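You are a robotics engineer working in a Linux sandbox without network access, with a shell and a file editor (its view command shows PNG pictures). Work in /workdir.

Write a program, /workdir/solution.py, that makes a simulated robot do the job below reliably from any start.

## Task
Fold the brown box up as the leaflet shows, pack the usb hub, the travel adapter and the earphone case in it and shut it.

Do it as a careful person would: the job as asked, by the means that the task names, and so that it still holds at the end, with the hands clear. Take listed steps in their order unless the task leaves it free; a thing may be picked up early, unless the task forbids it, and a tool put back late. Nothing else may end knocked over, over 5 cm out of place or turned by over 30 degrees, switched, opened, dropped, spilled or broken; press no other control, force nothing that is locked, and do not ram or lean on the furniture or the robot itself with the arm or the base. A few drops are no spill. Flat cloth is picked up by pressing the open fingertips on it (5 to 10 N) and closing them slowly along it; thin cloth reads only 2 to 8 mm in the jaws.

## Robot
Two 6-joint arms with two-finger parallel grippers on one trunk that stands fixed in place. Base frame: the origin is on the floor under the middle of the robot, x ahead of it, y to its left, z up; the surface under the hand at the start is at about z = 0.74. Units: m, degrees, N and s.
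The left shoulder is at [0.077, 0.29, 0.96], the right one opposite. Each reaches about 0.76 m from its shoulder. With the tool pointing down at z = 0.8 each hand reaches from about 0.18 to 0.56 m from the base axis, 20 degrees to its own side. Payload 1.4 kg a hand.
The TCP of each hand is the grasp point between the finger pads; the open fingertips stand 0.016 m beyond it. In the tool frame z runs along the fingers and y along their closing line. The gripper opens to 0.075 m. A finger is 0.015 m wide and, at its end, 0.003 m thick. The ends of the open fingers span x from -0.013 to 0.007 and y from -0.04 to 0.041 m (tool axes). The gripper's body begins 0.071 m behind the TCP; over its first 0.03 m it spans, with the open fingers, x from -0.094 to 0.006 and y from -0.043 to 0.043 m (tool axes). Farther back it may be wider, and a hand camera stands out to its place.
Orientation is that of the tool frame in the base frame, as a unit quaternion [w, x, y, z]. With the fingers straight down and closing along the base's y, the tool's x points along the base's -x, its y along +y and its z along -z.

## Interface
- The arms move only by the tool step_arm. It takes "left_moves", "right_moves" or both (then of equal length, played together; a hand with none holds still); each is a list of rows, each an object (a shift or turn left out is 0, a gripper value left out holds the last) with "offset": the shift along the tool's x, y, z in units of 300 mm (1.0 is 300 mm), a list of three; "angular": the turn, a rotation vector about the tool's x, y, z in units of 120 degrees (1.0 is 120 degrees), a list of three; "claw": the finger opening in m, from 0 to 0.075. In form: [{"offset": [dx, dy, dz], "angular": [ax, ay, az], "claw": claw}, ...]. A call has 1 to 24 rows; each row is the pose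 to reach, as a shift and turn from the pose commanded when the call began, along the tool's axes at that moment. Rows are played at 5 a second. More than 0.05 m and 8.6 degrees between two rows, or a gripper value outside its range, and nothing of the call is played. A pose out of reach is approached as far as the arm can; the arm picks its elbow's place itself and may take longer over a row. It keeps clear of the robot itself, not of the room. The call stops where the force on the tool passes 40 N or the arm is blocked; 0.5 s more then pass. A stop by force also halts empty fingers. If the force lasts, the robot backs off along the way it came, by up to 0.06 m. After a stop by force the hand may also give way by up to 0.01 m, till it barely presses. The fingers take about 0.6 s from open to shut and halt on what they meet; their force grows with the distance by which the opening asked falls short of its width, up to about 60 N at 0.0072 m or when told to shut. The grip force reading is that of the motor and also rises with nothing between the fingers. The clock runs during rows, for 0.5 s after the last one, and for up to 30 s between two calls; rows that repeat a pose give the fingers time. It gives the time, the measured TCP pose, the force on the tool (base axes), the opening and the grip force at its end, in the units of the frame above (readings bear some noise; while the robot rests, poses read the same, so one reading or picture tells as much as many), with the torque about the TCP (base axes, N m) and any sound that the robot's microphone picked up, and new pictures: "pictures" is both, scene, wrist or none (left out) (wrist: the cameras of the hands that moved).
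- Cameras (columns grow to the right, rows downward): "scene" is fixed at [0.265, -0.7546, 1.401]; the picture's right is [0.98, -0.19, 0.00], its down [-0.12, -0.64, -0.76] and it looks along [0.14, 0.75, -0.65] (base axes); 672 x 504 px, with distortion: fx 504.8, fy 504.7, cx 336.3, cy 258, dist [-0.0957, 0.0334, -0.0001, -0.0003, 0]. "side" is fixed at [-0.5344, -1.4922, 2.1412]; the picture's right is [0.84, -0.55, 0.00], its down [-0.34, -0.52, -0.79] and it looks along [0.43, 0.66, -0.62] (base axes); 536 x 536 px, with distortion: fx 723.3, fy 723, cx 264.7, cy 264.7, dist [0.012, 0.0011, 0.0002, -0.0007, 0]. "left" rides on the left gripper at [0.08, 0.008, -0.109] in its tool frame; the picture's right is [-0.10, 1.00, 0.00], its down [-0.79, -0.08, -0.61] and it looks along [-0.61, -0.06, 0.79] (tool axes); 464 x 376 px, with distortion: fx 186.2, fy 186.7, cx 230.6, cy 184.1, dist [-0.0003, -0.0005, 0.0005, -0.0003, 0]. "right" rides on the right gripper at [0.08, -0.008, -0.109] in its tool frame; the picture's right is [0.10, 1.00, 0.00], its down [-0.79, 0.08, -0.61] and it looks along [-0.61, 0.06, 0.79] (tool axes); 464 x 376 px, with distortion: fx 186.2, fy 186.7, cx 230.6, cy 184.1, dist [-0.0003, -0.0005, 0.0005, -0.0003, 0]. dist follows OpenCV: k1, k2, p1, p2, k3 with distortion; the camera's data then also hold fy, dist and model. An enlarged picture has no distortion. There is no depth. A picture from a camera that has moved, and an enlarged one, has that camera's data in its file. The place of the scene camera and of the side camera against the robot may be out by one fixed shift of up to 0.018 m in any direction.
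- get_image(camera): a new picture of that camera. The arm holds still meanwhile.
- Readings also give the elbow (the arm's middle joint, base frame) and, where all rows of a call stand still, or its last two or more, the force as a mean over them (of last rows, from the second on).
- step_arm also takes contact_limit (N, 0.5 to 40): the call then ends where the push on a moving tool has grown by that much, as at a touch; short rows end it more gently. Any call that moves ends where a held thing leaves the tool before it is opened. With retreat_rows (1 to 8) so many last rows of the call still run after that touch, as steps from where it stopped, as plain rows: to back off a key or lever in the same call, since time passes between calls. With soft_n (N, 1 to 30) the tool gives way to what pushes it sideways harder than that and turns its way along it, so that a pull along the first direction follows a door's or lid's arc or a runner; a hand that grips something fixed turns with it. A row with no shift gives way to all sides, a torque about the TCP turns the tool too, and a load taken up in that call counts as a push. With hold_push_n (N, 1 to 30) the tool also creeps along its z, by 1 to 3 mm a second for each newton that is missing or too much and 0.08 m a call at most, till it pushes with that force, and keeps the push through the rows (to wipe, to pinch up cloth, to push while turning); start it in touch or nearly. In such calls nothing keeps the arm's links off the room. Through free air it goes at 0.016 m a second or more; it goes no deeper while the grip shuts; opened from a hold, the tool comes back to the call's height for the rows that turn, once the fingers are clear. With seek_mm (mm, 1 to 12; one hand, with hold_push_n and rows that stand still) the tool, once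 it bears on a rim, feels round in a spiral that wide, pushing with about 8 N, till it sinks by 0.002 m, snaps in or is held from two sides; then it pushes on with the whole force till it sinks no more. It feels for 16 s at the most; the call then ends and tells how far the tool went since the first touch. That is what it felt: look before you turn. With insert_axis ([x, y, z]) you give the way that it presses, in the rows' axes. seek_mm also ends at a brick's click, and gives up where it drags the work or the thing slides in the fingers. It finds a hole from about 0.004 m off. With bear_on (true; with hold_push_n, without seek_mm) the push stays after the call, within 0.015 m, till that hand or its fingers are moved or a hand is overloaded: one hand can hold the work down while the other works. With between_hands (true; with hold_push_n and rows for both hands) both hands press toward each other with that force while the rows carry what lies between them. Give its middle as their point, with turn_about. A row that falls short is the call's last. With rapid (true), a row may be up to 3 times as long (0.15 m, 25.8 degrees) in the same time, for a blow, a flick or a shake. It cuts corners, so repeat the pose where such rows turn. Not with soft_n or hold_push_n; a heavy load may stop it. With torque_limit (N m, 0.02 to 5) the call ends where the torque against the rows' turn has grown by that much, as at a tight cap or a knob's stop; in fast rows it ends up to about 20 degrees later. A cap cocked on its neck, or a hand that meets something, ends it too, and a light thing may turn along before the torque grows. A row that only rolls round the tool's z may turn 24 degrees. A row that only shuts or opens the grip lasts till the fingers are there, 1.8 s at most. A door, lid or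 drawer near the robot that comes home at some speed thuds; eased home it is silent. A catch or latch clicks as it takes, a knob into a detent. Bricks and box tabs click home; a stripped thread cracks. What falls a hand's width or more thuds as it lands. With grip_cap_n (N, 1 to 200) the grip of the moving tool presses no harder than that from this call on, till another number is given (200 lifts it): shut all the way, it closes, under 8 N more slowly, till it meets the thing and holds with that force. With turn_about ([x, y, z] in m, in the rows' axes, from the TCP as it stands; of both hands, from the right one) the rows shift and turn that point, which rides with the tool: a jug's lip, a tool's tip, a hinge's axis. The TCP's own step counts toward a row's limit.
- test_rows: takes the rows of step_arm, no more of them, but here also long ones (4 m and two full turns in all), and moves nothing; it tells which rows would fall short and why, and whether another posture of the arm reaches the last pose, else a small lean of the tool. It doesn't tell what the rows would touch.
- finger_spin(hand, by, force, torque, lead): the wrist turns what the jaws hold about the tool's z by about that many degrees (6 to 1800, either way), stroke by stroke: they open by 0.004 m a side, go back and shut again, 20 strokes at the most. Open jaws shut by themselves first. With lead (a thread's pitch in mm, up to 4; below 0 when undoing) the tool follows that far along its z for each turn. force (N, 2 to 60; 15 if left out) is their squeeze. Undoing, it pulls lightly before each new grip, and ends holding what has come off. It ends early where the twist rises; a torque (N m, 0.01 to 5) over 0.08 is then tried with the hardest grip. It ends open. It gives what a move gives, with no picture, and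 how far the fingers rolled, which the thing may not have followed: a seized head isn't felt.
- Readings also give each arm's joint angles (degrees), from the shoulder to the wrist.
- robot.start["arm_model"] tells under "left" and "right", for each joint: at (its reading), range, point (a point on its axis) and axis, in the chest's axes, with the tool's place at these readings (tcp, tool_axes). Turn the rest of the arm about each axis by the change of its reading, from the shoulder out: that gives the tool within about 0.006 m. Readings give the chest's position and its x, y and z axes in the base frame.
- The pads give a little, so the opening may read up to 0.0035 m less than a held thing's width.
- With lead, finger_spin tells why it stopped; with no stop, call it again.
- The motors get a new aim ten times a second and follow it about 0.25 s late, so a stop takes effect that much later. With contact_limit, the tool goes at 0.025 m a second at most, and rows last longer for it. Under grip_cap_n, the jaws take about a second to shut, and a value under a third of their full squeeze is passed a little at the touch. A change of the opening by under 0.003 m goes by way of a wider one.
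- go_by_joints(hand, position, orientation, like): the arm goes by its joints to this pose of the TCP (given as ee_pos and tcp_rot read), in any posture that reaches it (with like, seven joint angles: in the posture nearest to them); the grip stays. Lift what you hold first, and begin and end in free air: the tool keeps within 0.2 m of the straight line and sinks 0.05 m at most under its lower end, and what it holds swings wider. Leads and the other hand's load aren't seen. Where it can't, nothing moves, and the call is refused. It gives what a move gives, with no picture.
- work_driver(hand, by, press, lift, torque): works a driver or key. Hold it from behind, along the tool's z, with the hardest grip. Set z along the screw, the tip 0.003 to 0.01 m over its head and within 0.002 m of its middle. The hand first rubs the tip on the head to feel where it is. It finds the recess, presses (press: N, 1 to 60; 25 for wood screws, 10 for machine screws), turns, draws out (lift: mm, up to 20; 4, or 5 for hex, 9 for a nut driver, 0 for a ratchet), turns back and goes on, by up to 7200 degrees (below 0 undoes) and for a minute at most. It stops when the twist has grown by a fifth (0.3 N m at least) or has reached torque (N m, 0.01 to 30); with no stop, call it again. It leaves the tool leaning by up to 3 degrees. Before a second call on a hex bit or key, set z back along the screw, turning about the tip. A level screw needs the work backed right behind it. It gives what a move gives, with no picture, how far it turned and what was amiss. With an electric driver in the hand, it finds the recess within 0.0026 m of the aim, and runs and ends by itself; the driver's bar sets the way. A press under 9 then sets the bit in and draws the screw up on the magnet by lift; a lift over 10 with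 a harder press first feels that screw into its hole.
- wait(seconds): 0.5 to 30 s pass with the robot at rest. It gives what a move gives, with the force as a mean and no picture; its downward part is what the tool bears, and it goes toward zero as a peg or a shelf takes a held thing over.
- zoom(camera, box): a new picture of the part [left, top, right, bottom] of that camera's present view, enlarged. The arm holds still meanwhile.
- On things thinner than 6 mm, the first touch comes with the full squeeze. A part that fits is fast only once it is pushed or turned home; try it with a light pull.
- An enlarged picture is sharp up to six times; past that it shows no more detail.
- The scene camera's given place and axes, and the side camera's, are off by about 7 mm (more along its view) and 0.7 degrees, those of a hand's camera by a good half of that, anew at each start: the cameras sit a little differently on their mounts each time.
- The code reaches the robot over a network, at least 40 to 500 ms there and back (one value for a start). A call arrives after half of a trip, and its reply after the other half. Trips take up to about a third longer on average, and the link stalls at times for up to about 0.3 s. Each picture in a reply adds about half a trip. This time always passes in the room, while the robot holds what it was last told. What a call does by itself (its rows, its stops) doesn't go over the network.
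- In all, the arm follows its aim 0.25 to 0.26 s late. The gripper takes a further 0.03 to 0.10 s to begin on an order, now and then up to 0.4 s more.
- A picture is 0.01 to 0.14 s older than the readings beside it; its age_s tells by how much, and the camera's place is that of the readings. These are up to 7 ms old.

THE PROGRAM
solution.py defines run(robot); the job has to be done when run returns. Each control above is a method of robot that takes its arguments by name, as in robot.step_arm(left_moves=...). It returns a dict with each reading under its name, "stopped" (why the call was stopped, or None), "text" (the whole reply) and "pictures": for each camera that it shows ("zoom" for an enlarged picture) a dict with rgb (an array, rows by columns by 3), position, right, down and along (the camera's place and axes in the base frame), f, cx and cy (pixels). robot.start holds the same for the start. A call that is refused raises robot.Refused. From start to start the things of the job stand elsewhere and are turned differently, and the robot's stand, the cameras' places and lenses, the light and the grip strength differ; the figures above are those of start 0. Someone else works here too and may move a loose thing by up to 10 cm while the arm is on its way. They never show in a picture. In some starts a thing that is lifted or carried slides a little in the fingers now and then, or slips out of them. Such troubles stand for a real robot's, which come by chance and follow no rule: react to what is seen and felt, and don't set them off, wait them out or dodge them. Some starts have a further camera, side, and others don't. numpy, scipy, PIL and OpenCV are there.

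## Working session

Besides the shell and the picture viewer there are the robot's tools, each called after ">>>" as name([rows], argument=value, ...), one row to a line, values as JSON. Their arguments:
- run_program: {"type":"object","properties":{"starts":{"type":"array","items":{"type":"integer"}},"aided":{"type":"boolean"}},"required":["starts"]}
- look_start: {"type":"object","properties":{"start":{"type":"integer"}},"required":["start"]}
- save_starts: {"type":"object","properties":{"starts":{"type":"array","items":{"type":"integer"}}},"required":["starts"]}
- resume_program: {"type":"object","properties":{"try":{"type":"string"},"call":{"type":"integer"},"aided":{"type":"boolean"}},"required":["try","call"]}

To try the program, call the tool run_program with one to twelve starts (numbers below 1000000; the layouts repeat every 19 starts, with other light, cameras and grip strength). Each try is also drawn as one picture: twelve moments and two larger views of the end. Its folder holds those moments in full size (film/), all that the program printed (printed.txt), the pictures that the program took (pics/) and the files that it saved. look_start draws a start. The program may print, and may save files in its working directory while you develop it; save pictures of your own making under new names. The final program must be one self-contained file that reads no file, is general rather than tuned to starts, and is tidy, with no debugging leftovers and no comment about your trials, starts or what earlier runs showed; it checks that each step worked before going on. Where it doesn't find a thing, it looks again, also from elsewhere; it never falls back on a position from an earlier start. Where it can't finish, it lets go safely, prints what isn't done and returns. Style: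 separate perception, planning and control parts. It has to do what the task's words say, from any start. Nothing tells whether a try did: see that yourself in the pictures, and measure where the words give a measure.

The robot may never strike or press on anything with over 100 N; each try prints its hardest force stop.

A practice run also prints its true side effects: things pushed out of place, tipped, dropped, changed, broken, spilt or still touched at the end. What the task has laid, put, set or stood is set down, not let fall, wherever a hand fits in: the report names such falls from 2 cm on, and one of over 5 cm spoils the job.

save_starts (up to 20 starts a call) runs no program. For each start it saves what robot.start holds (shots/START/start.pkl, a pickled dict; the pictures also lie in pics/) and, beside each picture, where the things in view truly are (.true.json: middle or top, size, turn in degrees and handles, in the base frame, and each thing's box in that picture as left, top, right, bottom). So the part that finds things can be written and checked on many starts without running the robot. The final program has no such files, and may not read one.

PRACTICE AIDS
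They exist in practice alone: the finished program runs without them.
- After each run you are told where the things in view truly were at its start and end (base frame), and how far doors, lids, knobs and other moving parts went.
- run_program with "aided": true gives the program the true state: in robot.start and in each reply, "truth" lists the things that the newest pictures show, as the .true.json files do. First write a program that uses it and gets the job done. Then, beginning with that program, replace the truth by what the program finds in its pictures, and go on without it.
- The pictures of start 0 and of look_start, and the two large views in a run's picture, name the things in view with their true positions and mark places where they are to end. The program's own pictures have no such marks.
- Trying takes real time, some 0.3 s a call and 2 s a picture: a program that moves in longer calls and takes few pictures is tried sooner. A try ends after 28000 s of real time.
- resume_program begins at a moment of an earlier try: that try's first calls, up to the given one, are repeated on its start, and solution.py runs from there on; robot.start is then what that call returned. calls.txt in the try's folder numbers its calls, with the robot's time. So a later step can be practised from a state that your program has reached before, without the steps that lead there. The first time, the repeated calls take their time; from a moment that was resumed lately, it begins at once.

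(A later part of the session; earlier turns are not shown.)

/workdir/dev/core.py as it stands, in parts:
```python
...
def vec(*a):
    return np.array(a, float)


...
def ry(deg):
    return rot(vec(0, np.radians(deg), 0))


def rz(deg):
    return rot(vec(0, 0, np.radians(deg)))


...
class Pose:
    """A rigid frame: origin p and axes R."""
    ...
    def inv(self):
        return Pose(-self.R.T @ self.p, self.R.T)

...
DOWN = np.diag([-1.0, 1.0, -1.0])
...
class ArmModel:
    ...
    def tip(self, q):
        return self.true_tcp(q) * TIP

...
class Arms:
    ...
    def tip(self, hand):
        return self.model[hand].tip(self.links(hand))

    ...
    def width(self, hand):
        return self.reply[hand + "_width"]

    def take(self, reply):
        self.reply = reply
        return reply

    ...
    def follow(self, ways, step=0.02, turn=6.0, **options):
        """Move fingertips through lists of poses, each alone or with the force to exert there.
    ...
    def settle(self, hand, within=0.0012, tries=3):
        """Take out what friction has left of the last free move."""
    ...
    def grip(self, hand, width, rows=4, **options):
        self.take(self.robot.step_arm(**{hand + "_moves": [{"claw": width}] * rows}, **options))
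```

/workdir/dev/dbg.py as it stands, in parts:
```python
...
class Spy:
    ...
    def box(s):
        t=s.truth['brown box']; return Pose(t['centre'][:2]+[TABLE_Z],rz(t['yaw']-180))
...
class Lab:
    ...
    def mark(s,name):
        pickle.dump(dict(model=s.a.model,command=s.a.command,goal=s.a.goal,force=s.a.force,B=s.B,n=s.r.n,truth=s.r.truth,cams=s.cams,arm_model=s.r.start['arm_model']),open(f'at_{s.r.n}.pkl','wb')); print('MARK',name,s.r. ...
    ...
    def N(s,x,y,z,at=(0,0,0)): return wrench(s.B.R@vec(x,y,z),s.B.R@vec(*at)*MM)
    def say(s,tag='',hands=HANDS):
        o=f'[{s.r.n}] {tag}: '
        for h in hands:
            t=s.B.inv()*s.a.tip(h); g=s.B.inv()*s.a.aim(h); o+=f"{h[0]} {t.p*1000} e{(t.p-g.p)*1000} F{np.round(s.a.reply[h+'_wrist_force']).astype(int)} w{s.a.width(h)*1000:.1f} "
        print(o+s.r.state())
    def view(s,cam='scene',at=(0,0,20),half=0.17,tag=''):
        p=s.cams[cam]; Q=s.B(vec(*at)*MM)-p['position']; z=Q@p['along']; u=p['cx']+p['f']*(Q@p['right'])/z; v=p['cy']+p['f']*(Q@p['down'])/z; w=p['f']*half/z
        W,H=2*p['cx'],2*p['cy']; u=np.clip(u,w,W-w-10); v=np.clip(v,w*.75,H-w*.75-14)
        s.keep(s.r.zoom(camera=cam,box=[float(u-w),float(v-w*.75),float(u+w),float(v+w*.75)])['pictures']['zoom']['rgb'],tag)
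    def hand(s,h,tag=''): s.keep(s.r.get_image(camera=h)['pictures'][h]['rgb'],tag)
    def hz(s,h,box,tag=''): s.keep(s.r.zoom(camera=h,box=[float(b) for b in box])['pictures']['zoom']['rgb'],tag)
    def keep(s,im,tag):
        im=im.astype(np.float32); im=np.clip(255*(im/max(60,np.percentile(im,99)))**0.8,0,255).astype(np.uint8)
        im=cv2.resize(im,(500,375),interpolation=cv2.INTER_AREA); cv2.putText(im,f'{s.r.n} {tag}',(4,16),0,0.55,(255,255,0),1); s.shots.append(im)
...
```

```bash
cd /workdir/dev; cat > exp.py <<'E'
from dbg import *
@guarded
def run(robot,keep):
    L=Lab(robot,0); keep.append(L); a=L.a
    P=L.P;N=L.N; h='right'
    a.follow({'left':Pose(vec(.3,.3,.98),DOWN)})
    Y=-20
    def T(xi,roll,w,z=3):
        R=ry(-roll); c=vec(xi,Y,z)+R@vec(w/2,0,0)
        return P(*c,R@rz(90)@DOWN)
    a.follow({h:[T(63,-2.3,75,60),T(63,-2.3,75,10)]}); a.settle(h); L.say('above',[h]); L.mark('above')
    a.follow({h:[T(63,-2.3,75,3),(T(63,-2.3,75,2),N(0,0,-5,(-37,0,0)))]},step=0.004); L.say('down',[h]); L.hand(h,'down')
    a.follow({h:[(T(63,-2.3,75,2),N(0,0,-12,(-34,0,0)))]},step=0.004); L.say('down',[h])
    a.grip(h,0.0,rows=6,grip_cap_n=8); L.say('grip',[h]); L.hand(h,'grip')
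    for roll in (3,8,14,20):
        w=a.width(h)*1000
        a.follow({h:[(T(63,roll,w,2),N(0,0,-18,(-w/2,0,0))+N(0,0,3,(w/2,0,0)))]},step=0.003,turn=2); L.hand(h,f'roll {roll}'); L.say(f'roll {roll}',[h]); print(a.reply[h+'_gripper_force'])
    L.view()
    a.grip(h,0.075); L.hand(h,'open'); L.say('open',[h])
    a.follow({h:[T(75,10,75,50)]}); L.view(); L.say('up',[h])
E
```

```text
(no output)
```

>>> run_program(starts=[0], aided=true)

```text
start 0: the program ran to its end; ended at 37 s after 25 calls; force stops 0; side effects: none; picture: runs/027_start0/film.png
truly, at the start (base frame, m): brown box middle [0.357, -0.037, 0.741], turned 174.0 degrees; usb hub middle [0.577, 0.141, 0.749], turned -31.0 degrees; brown box inside top [0.357, -0.039, 0.743], turned 174.0 degrees; travel adapter middle [0.551, -0.027, 0.754], turned 99.0 degrees; earphone case middle [0.551, -0.166, 0.752], turned 84.0 degrees; brown box right front ear middle [0.262, 0.085, 0.741], turned to -0.0 degrees (shut 90.0, open 0.0); brown box back wall middle [0.346, -0.149, 0.741], turned to -0.0 degrees (shut 90.0, open 0.0); brown box inner wall middle [0.374, 0.131, 0.741], turned to -0.0 degrees (shut 90.0, open 0.0); brown box wall top middle [0.371, 0.103, 0.741], turned to -0.0 degrees (shut 90.0, open 0.0); brown box right back ear middle [0.239, -0.138, 0.741], turned to 0.0 degrees (shut 90.0, open 0.0); brown box front wall middle [0.368, 0.074, 0.741], turned to -0.0 degrees (shut 90.0, open 0.0); brown box lid middle [0.335, -0.256, 0.741], turned to 0.0 degrees (shut 90.0, open 0.0); brown box right lid wing middle [0.238, -0.249, 0.741], turned to 0.0 degrees (shut 90.0, open 0.0); brown box right side middle [0.25, -0.027, 0.741], turned to -0.0 degrees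 (shut 90.0, open 0.0); brown box left back ear middle [0.452, -0.159, 0.741], turned to 0.0 degrees (shut 90.0, open 0.0); brown box left lid wing middle [0.431, -0.269, 0.741], turned to 0.0 degrees (shut 90.0, open 0.0)
truly, at the end (base frame, m): brown box middle [0.354, -0.036, 0.741], turned 173.0 degrees; usb hub middle [0.577, 0.141, 0.749], turned -31.0 degrees; brown box inside top [0.354, -0.038, 0.743], turned 173.0 degrees; travel adapter middle [0.551, -0.027, 0.754], turned 99.0 degrees; earphone case middle [0.551, -0.166, 0.752], turned 84.0 degrees; brown box left side middle [0.46, -0.048, 0.742], turned to 0.3 degrees (shut 90.0, open 0.0); brown box left back ear middle [0.447, -0.159, 0.742], turned to 0.3 degrees (shut 90.0, open 0.0); brown box left front ear middle [0.473, 0.064, 0.742], turned to 0.0 degrees (shut 90.0, open 0.0); brown box back wall middle [0.341, -0.147, 0.741], turned to 0.0 degrees (shut 90.0, open 0.0); brown box front wall middle [0.367, 0.076, 0.742], turned to 0.2 degrees (shut 90.0, open 0.0); brown box wall top middle [0.37, 0.104, 0.742], turned to -0.0 degrees (shut 90.0, open 0.0); brown box left lid wing middle [0.425, -0.268, 0.742], turned to 0.1 degrees (shut 90.0, open 0.0); brown box inner wall middle [0.373, 0.133, 0.742], turned to -0.0 degrees (shut 90.0, open 0.0); brown box right side middle [0.248, -0.024, 0.742], turned to 0.3 degrees (shut 90.0, open 0.0); brown box lid middle [0.329, -0.254, 0.741], turned to -0.0 degrees (shut 90.0, open 0.0); brown box right back ear middle [0.235, -0.135, 0.742], turned to 0.2 degrees (shut 90.0, open 0.0)
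truly, parts that move: brown box right front ear turns from 90 (shut) to 0 (open) degrees: -0 at the start, -0 to -0 on the way, -0 at the end; brown box back wall turns from 90 (shut) to 0 (open) degrees: -0 at the start, -0 to 0.1 on the way, 0 at the end; brown box inner wall turns from 90 (shut) to 0 (open) degrees: -0 at the start, -0 to -0 on the way, -0 at the end; brown box wall top turns from 90 (shut) to 0 (open) degrees: -0 at the start, -0 to -0 on the way, -0 at the end; brown box right back ear turns from 90 (shut) to 0 (open) degrees: 0 at the start, 0 to 0.2 on the way, 0.2 at the end; brown box front wall turns from 90 (shut) to 0 (open) degrees: -0 at the start, -0 to 0.3 on the way, 0.2 at the end; brown box lid turns from 90 (shut) to 0 (open) degrees: 0 at the start, -0.1 to 0 on the way, -0 at the end; brown box right lid wing turns from 90 (shut) to 0 (open) degrees: 0 at the start, 0 to 0 on the way, 0 at the end
[7] above: r [ 99.2 -20.8   6.1] e[-1.3 -0.8 -2.4] F[2 2 0] w75.0 box [0.357, -0.037, 0.741] -6 tilt 0 
MARK above 7
[8] down: r [ 99.8 -19.5  -0. ] e[-0.6  0.5 -0.5] F[0 0 9] w75.0 box [0.357, -0.037, 0.741] -6 tilt 0 
  MSG 9 taken
[10] down: r [ 99.4 -19.   -1.6] e[-1.   1.1 -2.1] F[-1  0 16] w74.8 box [0.357, -0.037, 0.741] -6 tilt 0 
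[11] grip: r [ 99.4 -18.5  -1.6] e[-1.1  1.5 -2.1] F[ 2  0 16] w70.6 box [0.359, -0.037, 0.741] -6 tilt 0 
  MSG 12 taken
  MSG 14 taken
[14] roll 3: r [ 99.9 -19.5   3. ] e[ 1.7  0.5 -0.8] F[ 3  2 13] w70.1 box [0.359, -0.037, 0.741] -6 tilt 0 Ls=7
6.7
  MSG 16 taken
[16] roll 8: r [ 95.9 -19.9   5.4] e[-1.8  0.1 -1.5] F[ 0  1 10] w53.6 box [0.364, -0.038, 0.741] -6 tilt 0 
0.0
  MSG 18 taken
[18] roll 14: r [ 88.4 -20.7   4.4] e[-0.6 -0.7 -4. ] F[1 1 9] w22.1 box [0.372, -0.039, 0.741] -7 tilt 0 
0.0
  MSG 20 taken
[20] roll 20: r [ 83.  -20.5   1.7] e[ 9.6 -0.5 -4.1] F[4 2 9] w0.0 box [0.378, -0.04, 0.741] -7 tilt 0 
45.6
  MSG 23 taken
[23] open: r [ 94.6 -18.1  17.4] e[21.2  1.9 11.6] F[ 5  0 11] w73.9 box [0.358, -0.035, 0.741] -7 tilt 0 
[25] up: r [115.7 -19.8  60.7] e[3.8 0.2 4.1] F[-2 -2  0] w74.5 box [0.354, -0.036, 0.741] -7 tilt 0
```

View /workdir/pics/last.png

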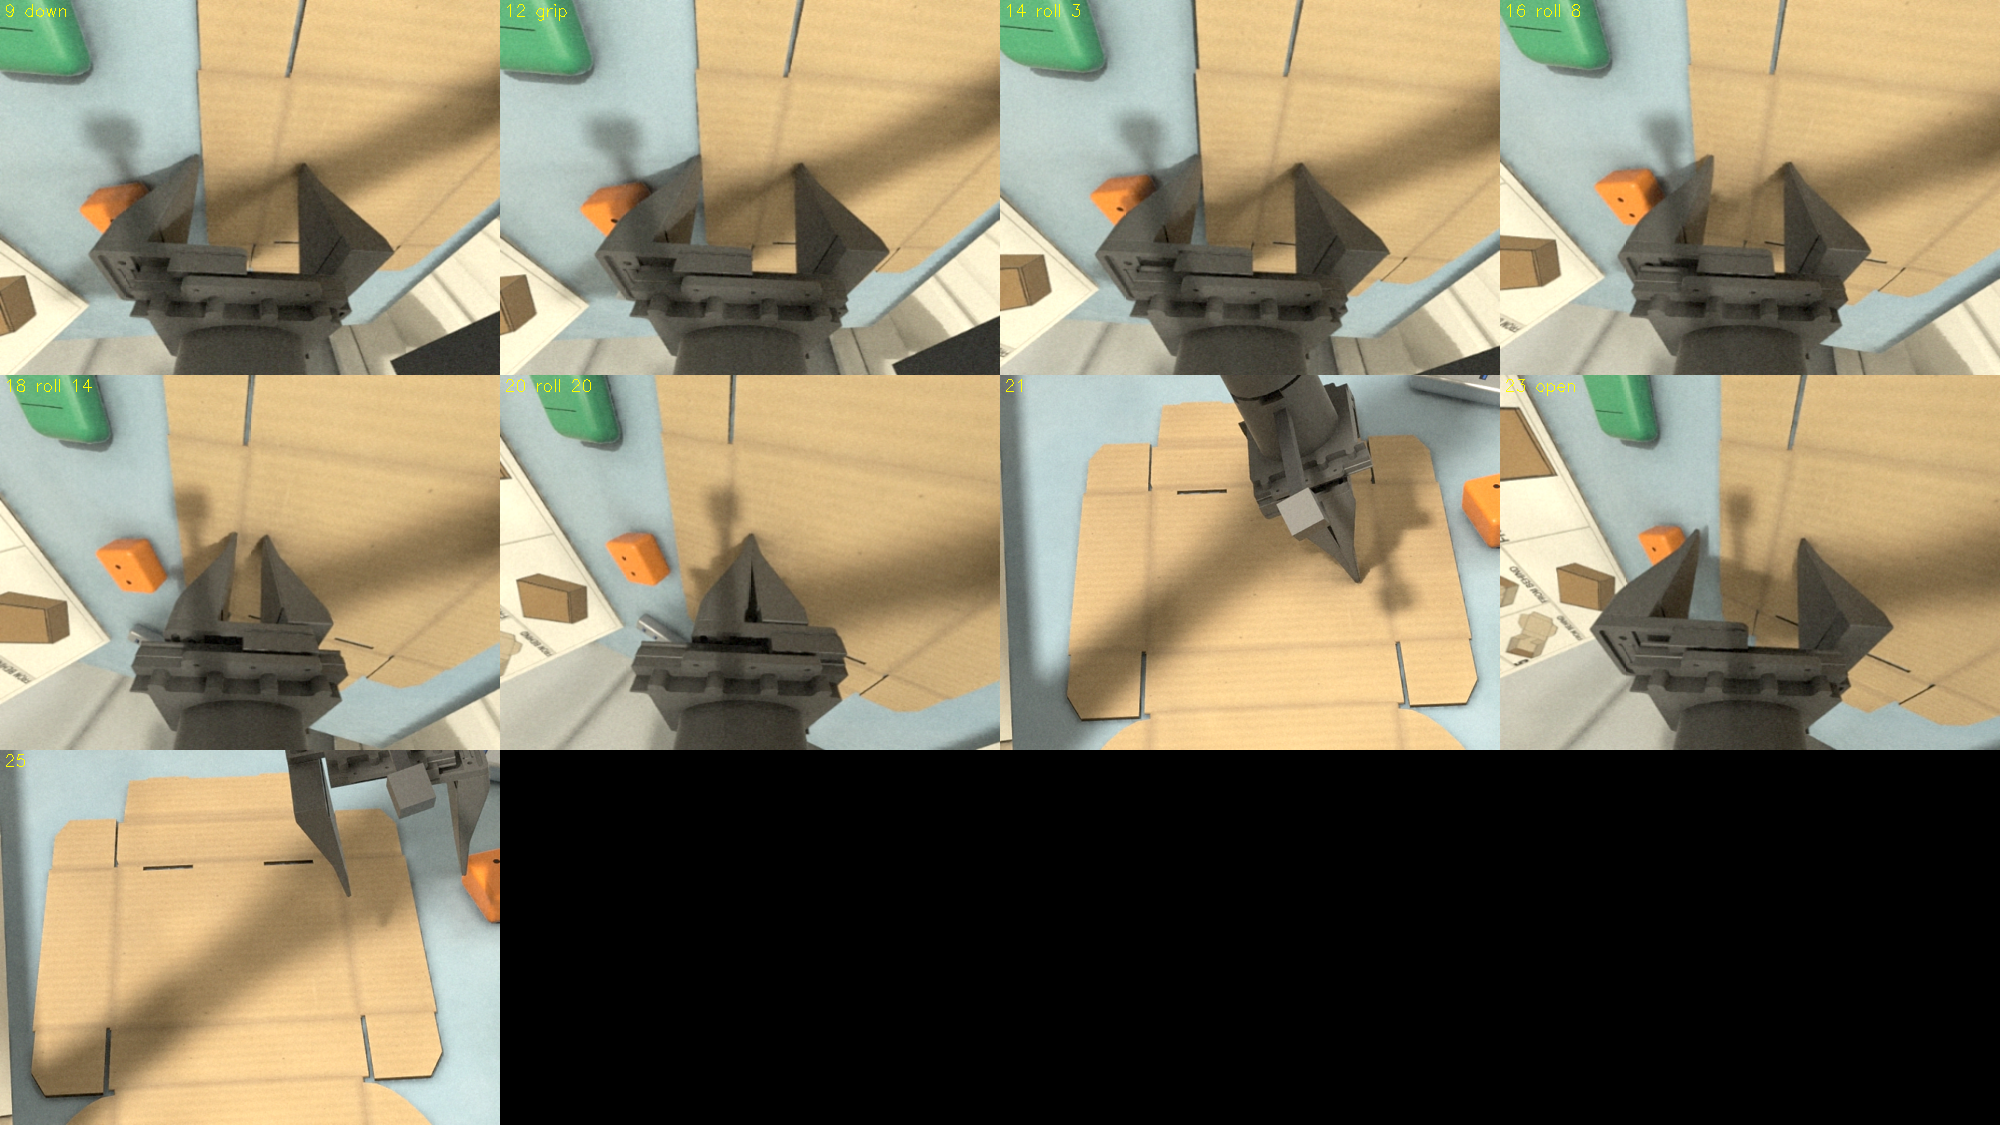

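```bash
cd /workdir/dev; cat > exp.py <<'E'
from dbg import *
@guarded
def run(robot,keep):
    L=Lab(robot,resume='/workdir/runs/027_start0/at_7.pkl'); keep.append(L); a=L.a
    P=L.P;N=L.N; h='right'
    Y=-20
    def T(xi,roll,w,z=3):
        R=ry(-roll); c=vec(xi,Y,z)+R@vec(w/2,0,0)
        return P(*c,R@rz(90)@DOWN)
    def ang(tag):
        L.hz(h,(140,120,320,255),tag); t=L.B.inv()*a.tip(h); w=a.width(h)
        print(tag,'side',L.r.truth['brown box left side']['now'] if 'brown box left side' in L.r.fresh else '?','w %.1f'%(w*1000),'g',a.reply[h+'_gripper_force'],'in',t(vec(0,w/2,0))*1000,'out',t(vec(0,-w/2,0))*1000,a.reply[h+'_wrist_force'])
    for cap,down in ((15,24),(24,28)):
        a.follow({h:[T(63,-2.3,75,3),(T(63,-2.3,75,2),N(0,0,-5,(-37,0,0)))]},step=0.004)
        a.follow({h:[(T(63,-2.3,75,2),N(0,0,-down,(-32,0,0)))]},step=0.004)
        a.grip(h,0.058,rows=6,grip_cap_n=cap); ang('grip')
        for roll in (3,7,11,16,22,30):
            w=a.width(h)*1000
            a.follow({h:[(T(63,roll,w,2),N(0,0,-down-3,(-w/2,0,0))+N(0,0,3,(w/2,0,0)))]},step=0.003,turn=2); ang(f'roll {roll}')
            if a.width(h)<0.06: break
        else:
            L.mark('raised')
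            a.follow({h:[T(63,roll,w,4)]}); a.grip(h,0.075); ang('open'); 
            a.follow({h:[T(75,10,75,50)]}); L.view(); L.say('up',[h]); return
        a.follow({h:[T(63,roll,w,10)]}); a.grip(h,0.075); L.hand(h); L.B=L.r.box(); L.say('again',[h])
        a.follow({h:[T(63,-2.3,75,10)]}); a.settle(h)
E
```

```text
(no output)
```

>>> resume_program(try="027_start0", call=7, aided=true)

```text
start 0: the program ran to its end; ended at 66 s after 33 calls; force stops 0; side effects: none; picture: runs/028_start0/film.png
truly, at the start (base frame, m): brown box middle [0.357, -0.037, 0.741], turned 174.0 degrees; usb hub middle [0.577, 0.141, 0.749], turned -31.0 degrees; brown box inside top [0.357, -0.039, 0.743], turned 174.0 degrees; travel adapter middle [0.551, -0.027, 0.754], turned 99.0 degrees; earphone case middle [0.551, -0.166, 0.752], turned 84.0 degrees; brown box right front ear middle [0.262, 0.085, 0.741], turned to -0.0 degrees (shut 90.0, open 0.0); brown box back wall middle [0.346, -0.149, 0.741], turned to -0.0 degrees (shut 90.0, open 0.0); brown box inner wall middle [0.374, 0.131, 0.741], turned to -0.0 degrees (shut 90.0, open 0.0); brown box wall top middle [0.371, 0.103, 0.741], turned to -0.0 degrees (shut 90.0, open 0.0); brown box right back ear middle [0.239, -0.138, 0.741], turned to 0.0 degrees (shut 90.0, open 0.0); brown box front wall middle [0.368, 0.074, 0.741], turned to -0.0 degrees (shut 90.0, open 0.0); brown box lid middle [0.335, -0.256, 0.741], turned to 0.0 degrees (shut 90.0, open 0.0); brown box right lid wing middle [0.238, -0.249, 0.741], turned to 0.0 degrees (shut 90.0, open 0.0); brown box right side middle [0.25, -0.027, 0.741], turned to -0.0 degrees (shut 90.0, open 0.0); brown box left back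 ear middle [0.452, -0.159, 0.741], turned to 0.0 degrees (shut 90.0, open 0.0); brown box left lid wing middle [0.431, -0.269, 0.741], turned to 0.0 degrees (shut 90.0, open 0.0)
truly, at the end (base frame, m): brown box middle [0.353, -0.037, 0.741], turned 174.0 degrees; usb hub middle [0.577, 0.141, 0.749], turned -31.0 degrees; brown box inside top [0.353, -0.039, 0.743], turned 174.0 degrees; travel adapter middle [0.551, -0.027, 0.754], turned 99.0 degrees; earphone case middle [0.551, -0.166, 0.752], turned 84.0 degrees; brown box left side middle [0.459, -0.047, 0.745], turned to 7.0 degrees (shut 90.0, open 0.0); brown box left back ear middle [0.448, -0.159, 0.745], turned to 0.2 degrees (shut 90.0, open 0.0); brown box left front ear middle [0.47, 0.065, 0.745], turned to -0.0 degrees (shut 90.0, open 0.0); brown box back wall middle [0.342, -0.149, 0.741], turned to 0.0 degrees (shut 90.0, open 0.0); brown box front wall middle [0.364, 0.075, 0.742], turned to 0.2 degrees (shut 90.0, open 0.0); brown box wall top middle [0.366, 0.103, 0.742], turned to -0.0 degrees (shut 90.0, open 0.0); brown box left lid wing middle [0.428, -0.268, 0.742], turned to 0.0 degrees (shut 90.0, open 0.0); brown box right side middle [0.246, -0.027, 0.742], turned to 0.1 degrees (shut 90.0, open 0.0); brown box inner wall middle [0.369, 0.132, 0.742], turned to -0.0 degrees (shut 90.0, open 0.0); brown box lid middle [0.332, -0.255, 0.741], turned to -0.0 degrees (shut 90.0, open 0.0); brown box right back ear middle [0.236, -0.138, 0.742], turned to 0.2 degrees (shut 90.0, open 0.0)
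truly, parts that move: brown box right front ear turns from 90 (shut) to 0 (open) degrees: -0 at the start, -0 to -0 on the way, -0 at the end; brown box back wall turns from 90 (shut) to 0 (open) degrees: -0 at the start, -0 to 0.4 on the way, 0 at the end; brown box inner wall turns from 90 (shut) to 0 (open) degrees: -0 at the start, -0 to -0 on the way, -0 at the end; brown box wall top turns from 90 (shut) to 0 (open) degrees: -0 at the start, -0 to -0 on the way, -0 at the end; brown box right back ear turns from 90 (shut) to 0 (open) degrees: 0 at the start, 0 to 0.2 on the way, 0.2 at the end; brown box front wall turns from 90 (shut) to 0 (open) degrees: -0 at the start, -0 to 0.5 on the way, 0.2 at the end; brown box lid turns from 90 (shut) to 0 (open) degrees: 0 at the start, -0.4 to 0 on the way, -0 at the end; brown box right lid wing turns from 90 (shut) to 0 (open) degrees: 0 at the start, 0 to 0 on the way, 0 at the end
grip side 0.0 w 70.3 g 15.0 in [ 63.5 -18.5  -2.3] out [133.8 -18.6  -4.7] [-0.2, -1.2, 25.6]
roll 3 side 7.8 w 70.1 g 12.8 in [ 64.5 -19.6  -0.8] out [134.4 -19.7   3.6] [1.5, 1.1, 19.9]
roll 7 side 13.1 w 69.7 g 10.2 in [ 64.3 -19.5  -0.5] out [133.5 -19.8   8.4] [2.3, 1.7, 20.9]
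roll 11 side 18.8 w 68.3 g 10.9 in [ 64.7 -19.8  -0.1] out [131.7 -19.9  13.5] [2.2, 1.7, 20.3]
roll 16 side 6.5 w 59.2 g 0.1 in [ 68.  -18.8  -0. ] out [124.5 -19.1  17.4] [0.9, 1.0, 19.6]
  MSG 22 taken
[22] again: r [ 94.6 -21.5  16.3] e[-0.1 -2.4 -3.1] F[ 0  0 -2] w74.8 box [0.358, -0.038, 0.742] -6 tilt 0 Ls=6
grip side 6.6 w 70.6 g 20.0 in [ 61.5 -22.5  -4.3] out [132.1 -23.4  -6.8] [0.3, 2.5, 30.3]
roll 3 side 14.9 w 60.3 g 15.8 in [ 70.8 -20.4  -1.3] out [130.9 -20.5   3.5] [-0.7, 1.6, 24.3]
roll 7 side 20.2 w 59.8 g 13.8 in [ 68.5 -21.6  -2.3] out [127.6 -21.7   6.5] [1.2, 0.9, 23.2]
  MSG 37 taken
[37] again: r [ 99.8 -25.7  11.2] e[ 1.8 -5.2 -2.4] F[0 1 0] w75.0 box [0.353, -0.037, 0.741] -6 tilt 0 Ls=7
```

View /workdir/pics/last.png

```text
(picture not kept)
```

```bash
cd /workdir/dev; cat > exp.py <<'E'
from dbg import *
@guarded
def run(robot,keep):
    L=Lab(robot,resume='/workdir/runs/027_start0/at_7.pkl'); keep.append(L); a=L.a
    P=L.P;N=L.N; h='right'
    Y=-20; xi=63; down=24
    def T(xi,roll,w,z=3):
        R=ry(-roll); c=vec(xi,Y,z)+R@vec(w/2,0,0)
        return P(*c,R@rz(90)@DOWN)
    def ang(tag):
        L.hz(h,(120,100,340,265),tag); t=L.B.inv()*a.tip(h); w=a.width(h); th=L.r.truth['brown box left side']['now']
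        print(tag,'side',th if 'brown box left side' in L.r.fresh else '?','w %.1f'%(w*1000),'g',a.reply[h+'_gripper_force'],'in',t(vec(0,w/2,0))*1000,'out',t(vec(0,-w/2,0))*1000,a.reply[h+'_wrist_force'],L.r.truth['brown box']['centre'])
        return th
    def edge(th,roll):
        t,r=np.radians([th,roll]); E=vec(81.5-xi,-1.5)+50*vec(np.cos(t),np.sin(t))+1.5*vec(np.sin(t),-np.cos(t))
        return E@vec(np.cos(r),np.sin(r)),E@vec(-np.sin(r),np.cos(r))
    def rolled(e,roll):
        ths=np.arange(0,89,.5)+roll; th=ths[np.argmin([abs(edge(t,roll)[1]-e) for t in ths])]; return th,edge(th,roll)[0]
    a.follow({h:[T(xi,-2.3,75,3),(T(xi,-2.3,75,2),N(0,0,-5,(-37,0,0)))]},step=0.004)
    a.follow({h:[(T(xi,-2.3,75,2),N(0,0,-down,(-32,0,0)))]},step=0.004)
    th=0
    for top in (12,25,25):
        w,e=edge(th,-2.3); goal,wf=rolled(e,top)
        a.follow({h:[(T(xi,-2.3,w,2),N(0,0,-down,(-w/2+3,0,0)))]},claw={h:(wf-4)/1000},rest=5,grip_cap_n=15); ang('grip %.0f'%w)
        way=[]
        for roll in np.linspace(-2.3,top,6)[1:]:
            w=rolled(e,roll)[1]; way.append((T(xi,roll,w,2),N(0,0,-down-3,(-w/2,0,0))+N(0,0,3,(w/2,0,0))))
        a.follow({h:way},step=0.004,turn=3); ang('top %.0f %.0f'%(goal,wf))
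        w=min(75,edge(goal-18,-2.3)[0]+5)
        a.follow({h:[(T(xi,-2.3,w,2),N(0,0,-down,(-w/2,0,0)))]},step=0.004,turn=3,claw={h:w/1000}); th=ang('back')
        L.mark('back')
    a.follow({h:[(T(xi,0,25,2),N(0,0,-down,(-12,0,0)))]},step=0.004,turn=3,claw={h:0.02},rest=3); ang('close')
    a.follow({h:[(T(78,0,4,6),N(0,0,0))]},step=0.004,turn=3,claw={h:0.0},rest=3); ang('pinch')
    L.mark('pinched')
    for roll in (0,15,30):
        R=ry(-roll); c=vec(81.5,Y,1.5)+R@vec(0,0,6)
        a.grip(h,0); a.follow({h:P(*c,R@rz(90)@DOWN)},turn=3); ang('over %d'%roll)
        a.grip(h,0.05); ang('let go')
    a.take(L.r.wait(seconds=20)); ang('later'); L.view()
E
```

```text
(no output)
```

>>> resume_program(try="027_start0", call=7, aided=true)

```text
start 0: the program ran to its end; ended at 92 s after 42 calls; force stops 0; side effects: kit box left side is still touched; picture: runs/029_start0/film.png
truly, at the start (base frame, m): brown box middle [0.357, -0.037, 0.741], turned 174.0 degrees; usb hub middle [0.577, 0.141, 0.749], turned -31.0 degrees; brown box inside top [0.357, -0.039, 0.743], turned 174.0 degrees; travel adapter middle [0.551, -0.027, 0.754], turned 99.0 degrees; earphone case middle [0.551, -0.166, 0.752], turned 84.0 degrees; brown box right front ear middle [0.262, 0.085, 0.741], turned to -0.0 degrees (shut 90.0, open 0.0); brown box back wall middle [0.346, -0.149, 0.741], turned to -0.0 degrees (shut 90.0, open 0.0); brown box inner wall middle [0.374, 0.131, 0.741], turned to -0.0 degrees (shut 90.0, open 0.0); brown box wall top middle [0.371, 0.103, 0.741], turned to -0.0 degrees (shut 90.0, open 0.0); brown box right back ear middle [0.239, -0.138, 0.741], turned to 0.0 degrees (shut 90.0, open 0.0); brown box front wall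 middle [0.368, 0.074, 0.741], turned to -0.0 degrees (shut 90.0, open 0.0); brown box lid middle [0.335, -0.256, 0.741], turned to 0.0 degrees (shut 90.0, open 0.0); brown box right lid wing middle [0.238, -0.249, 0.741], turned to 0.0 degrees (shut 90.0, open 0.0); brown box right side middle [0.25, -0.027, 0.741], turned to -0.0 degrees (shut 90.0, open 0.0); brown box left back ear middle [0.452, -0.159, 0.741], turned to 0.0 degrees (shut 90.0, open 0.0); brown box left lid wing middle [0.431, -0.269, 0.741], turned to 0.0 degrees (shut 90.0, open 0.0)
truly, at the end (base frame, m): brown box middle [0.27, -0.028, 0.741], turned 176.0 degrees; usb hub middle [0.577, 0.141, 0.749], turned -31.0 degrees; brown box inside top [0.27, -0.03, 0.743], turned 176.0 degrees; travel adapter middle [0.551, -0.027, 0.754], turned 99.0 degrees; earphone case middle [0.551, -0.166, 0.752], turned 84.0 degrees; brown box left side middle [0.376, -0.035, 0.748], turned to 14.0 degrees (shut 90.0, open 0.0); brown box left back ear middle [0.368, -0.147, 0.748], turned to 0.1 degrees (shut 90.0, open 0.0); brown box left front ear middle [0.384, 0.077, 0.748], turned to -0.0 degrees (shut 90.0, open 0.0); brown box back wall middle [0.262, -0.14, 0.741], turned to 0.0 degrees (shut 90.0, open 0.0); brown box left lid wing middle [0.351, -0.257, 0.742], turned to 0.8 degrees (shut 90.0, open 0.0); brown box front wall middle [0.278, 0.084, 0.742], turned to 0.0 degrees (shut 90.0, open 0.0); brown box wall top middle [0.28, 0.113, 0.742], turned to -0.1 degrees (shut 90.0, open 0.0); brown box inner wall middle [0.282, 0.141, 0.742], turned to -0.0 degrees (shut 90.0, open 0.0); brown box lid middle [0.255, -0.247, 0.741], turned to -0.0 degrees (shut 90.0, open 0.0); brown box right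 side middle [0.163, -0.02, 0.742], turned to 0.2 degrees (shut 90.0, open 0.0); brown box right back ear middle [0.156, -0.132, 0.742], turned to 0.0 degrees (shut 90.0, open 0.0)
truly, parts that move: brown box right front ear turns from 90 (shut) to 0 (open) degrees: -0 at the start, -0 to -0 on the way, -0 at the end; brown box back wall turns from 90 (shut) to 0 (open) degrees: -0 at the start, -0 to 1.7 on the way, 0 at the end; brown box inner wall turns from 90 (shut) to 0 (open) degrees: -0 at the start, -0 to -0 on the way, -0 at the end; brown box wall top turns from 90 (shut) to 0 (open) degrees: -0 at the start, -0.1 to -0 on the way, -0.1 at the end; brown box right back ear turns from 90 (shut) to 0 (open) degrees: 0 at the start, 0 to 0 on the way, 0 at the end; brown box front wall turns from 90 (shut) to 0 (open) degrees: -0 at the start, -0 to 0.5 on the way, 0 at the end; brown box lid turns from 90 (shut) to 0 (open) degrees: 0 at the start, -0.3 to 0.5 on the way, -0 at the end; brown box right lid wing turns from 90 (shut) to 0 (open) degrees: 0 at the start, 0 to 0 on the way, 0 at the end
grip 69 side 0.3 w 70.6 g 16.1 in [ 64.1 -18.6  -1.1] out [134.6 -18.8  -3.2] [4.3, 0.5, 20.2] [0.359, -0.038, 0.741]
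top 20 68 side 21.1 w 68.0 g 9.7 in [ 64.7 -19.4  -0.2] out [130.9 -19.6  15.1] [2.2, 1.2, 19.4] [0.359, -0.038, 0.741]
back side 4.5 w 73.1 g 0.2 in [ 65.5 -19.6  -2.5] out [138.6 -19.5  -4.6] [-2.4, 0.5, 22.2] [0.359, -0.038, 0.741]
MARK back 15
grip 68 side 5.7 w 68.9 g 14.5 in [ 67.  -18.7  -1.1] out [135.8 -18.2  -2.5] [3.2, 0.4, 20.1] [0.36, -0.038, 0.741]
top 42 64 side 14.4 w 60.3 g 0.0 in [ 68.3 -18.7   0. ] out [122.3 -19.   26.8] [2.9, 0.3, 16.9] [0.359, -0.037, 0.741]
back side 14.4 w 69.3 g 0.0 in [ 70.  -19.4  -2.3] out [139.3 -19.3  -3.3] [-0.9, 0.1, 22.7] [0.359, -0.037, 0.741]
MARK back 21
grip 67 side 15.0 w 63.0 g 12.6 in [ 71.6 -19.1  -1.3] out [134.6 -18.8  -2.4] [1.5, 2.5, 20.9] [0.36, -0.037, 0.741]
top 52 61 side 45.2 w 57.3 g 0.0 in [ 70.1 -19.4  -0.9] out [121.7 -19.4  24. ] [3.7, 1.2, 17.4] [0.359, -0.038, 0.741]
back side 18.2 w 64.3 g 0.0 in [ 72.9 -19.1  -2.2] out [137.2 -18.8  -2. ] [-0.2, -0.4, 23.2] [0.359, -0.038, 0.741]
MARK back 27
close side 26.3 w 46.8 g 11.9 in [ 81.2 -16.7  -0.5] out [127.7 -16.3   4.6] [4.7, -0.7, 16.0] [0.356, -0.037, 0.741]
pinch side 33.0 w 30.0 g 8.2 in [ 83.8 -23.1  10.9] out [113.7 -22.9  12.6] [1.2, -1.5, 2.8] [0.343, -0.039, 0.741]
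MARK pinched 31
over 0 side 36.9 w 23.5 g 8.8 in [ 74.1 -21.6  14.1] out [ 97.6 -21.6  14.4] [2.7, -0.5, 2.2] [0.33, -0.038, 0.741]
let go side 19.0 w 50.4 g 0.0 in [ 53.9 -21.7  12. ] out [104.3 -21.7  11.9] [1.3, 0.7, 0.5] [0.327, -0.038, 0.741]
over 15 side 9.5 w 0.0 g 0.0 in [ 79.2 -22.2   6.8] out [ 79.2 -22.2   6.8] [1.7, 1.3, 1.3] [0.304, -0.032, 0.747]
let go side 7.5 w 50.2 g 0.1 in [ 60.4 -20.4   2.9] out [108.5 -20.5  17.2] [1.9, 0.4, 0.6] [0.287, -0.032, 0.75]
over 30 side 14.1 w 0.0 g 19.6 in [ 76.4 -21.5   4.7] out [ 76.4 -21.5   4.7] [1.5, 2.1, -0.9] [0.289, -0.031, 0.741]
let go side 13.6 w 50.0 g 0.0 in [ 63.4 -19.2   0.7] out [105.6 -19.8  27.6] [1.7, 0.9, 0.3] [0.272, -0.028, 0.741]
later side 14.0 w 50.0 g 0.1 in [ 61.2 -18.1   1. ] out [103.3 -18.4  27.9] [0.9, 0.8, -1.0] [0.27, -0.028, 0.741]
```

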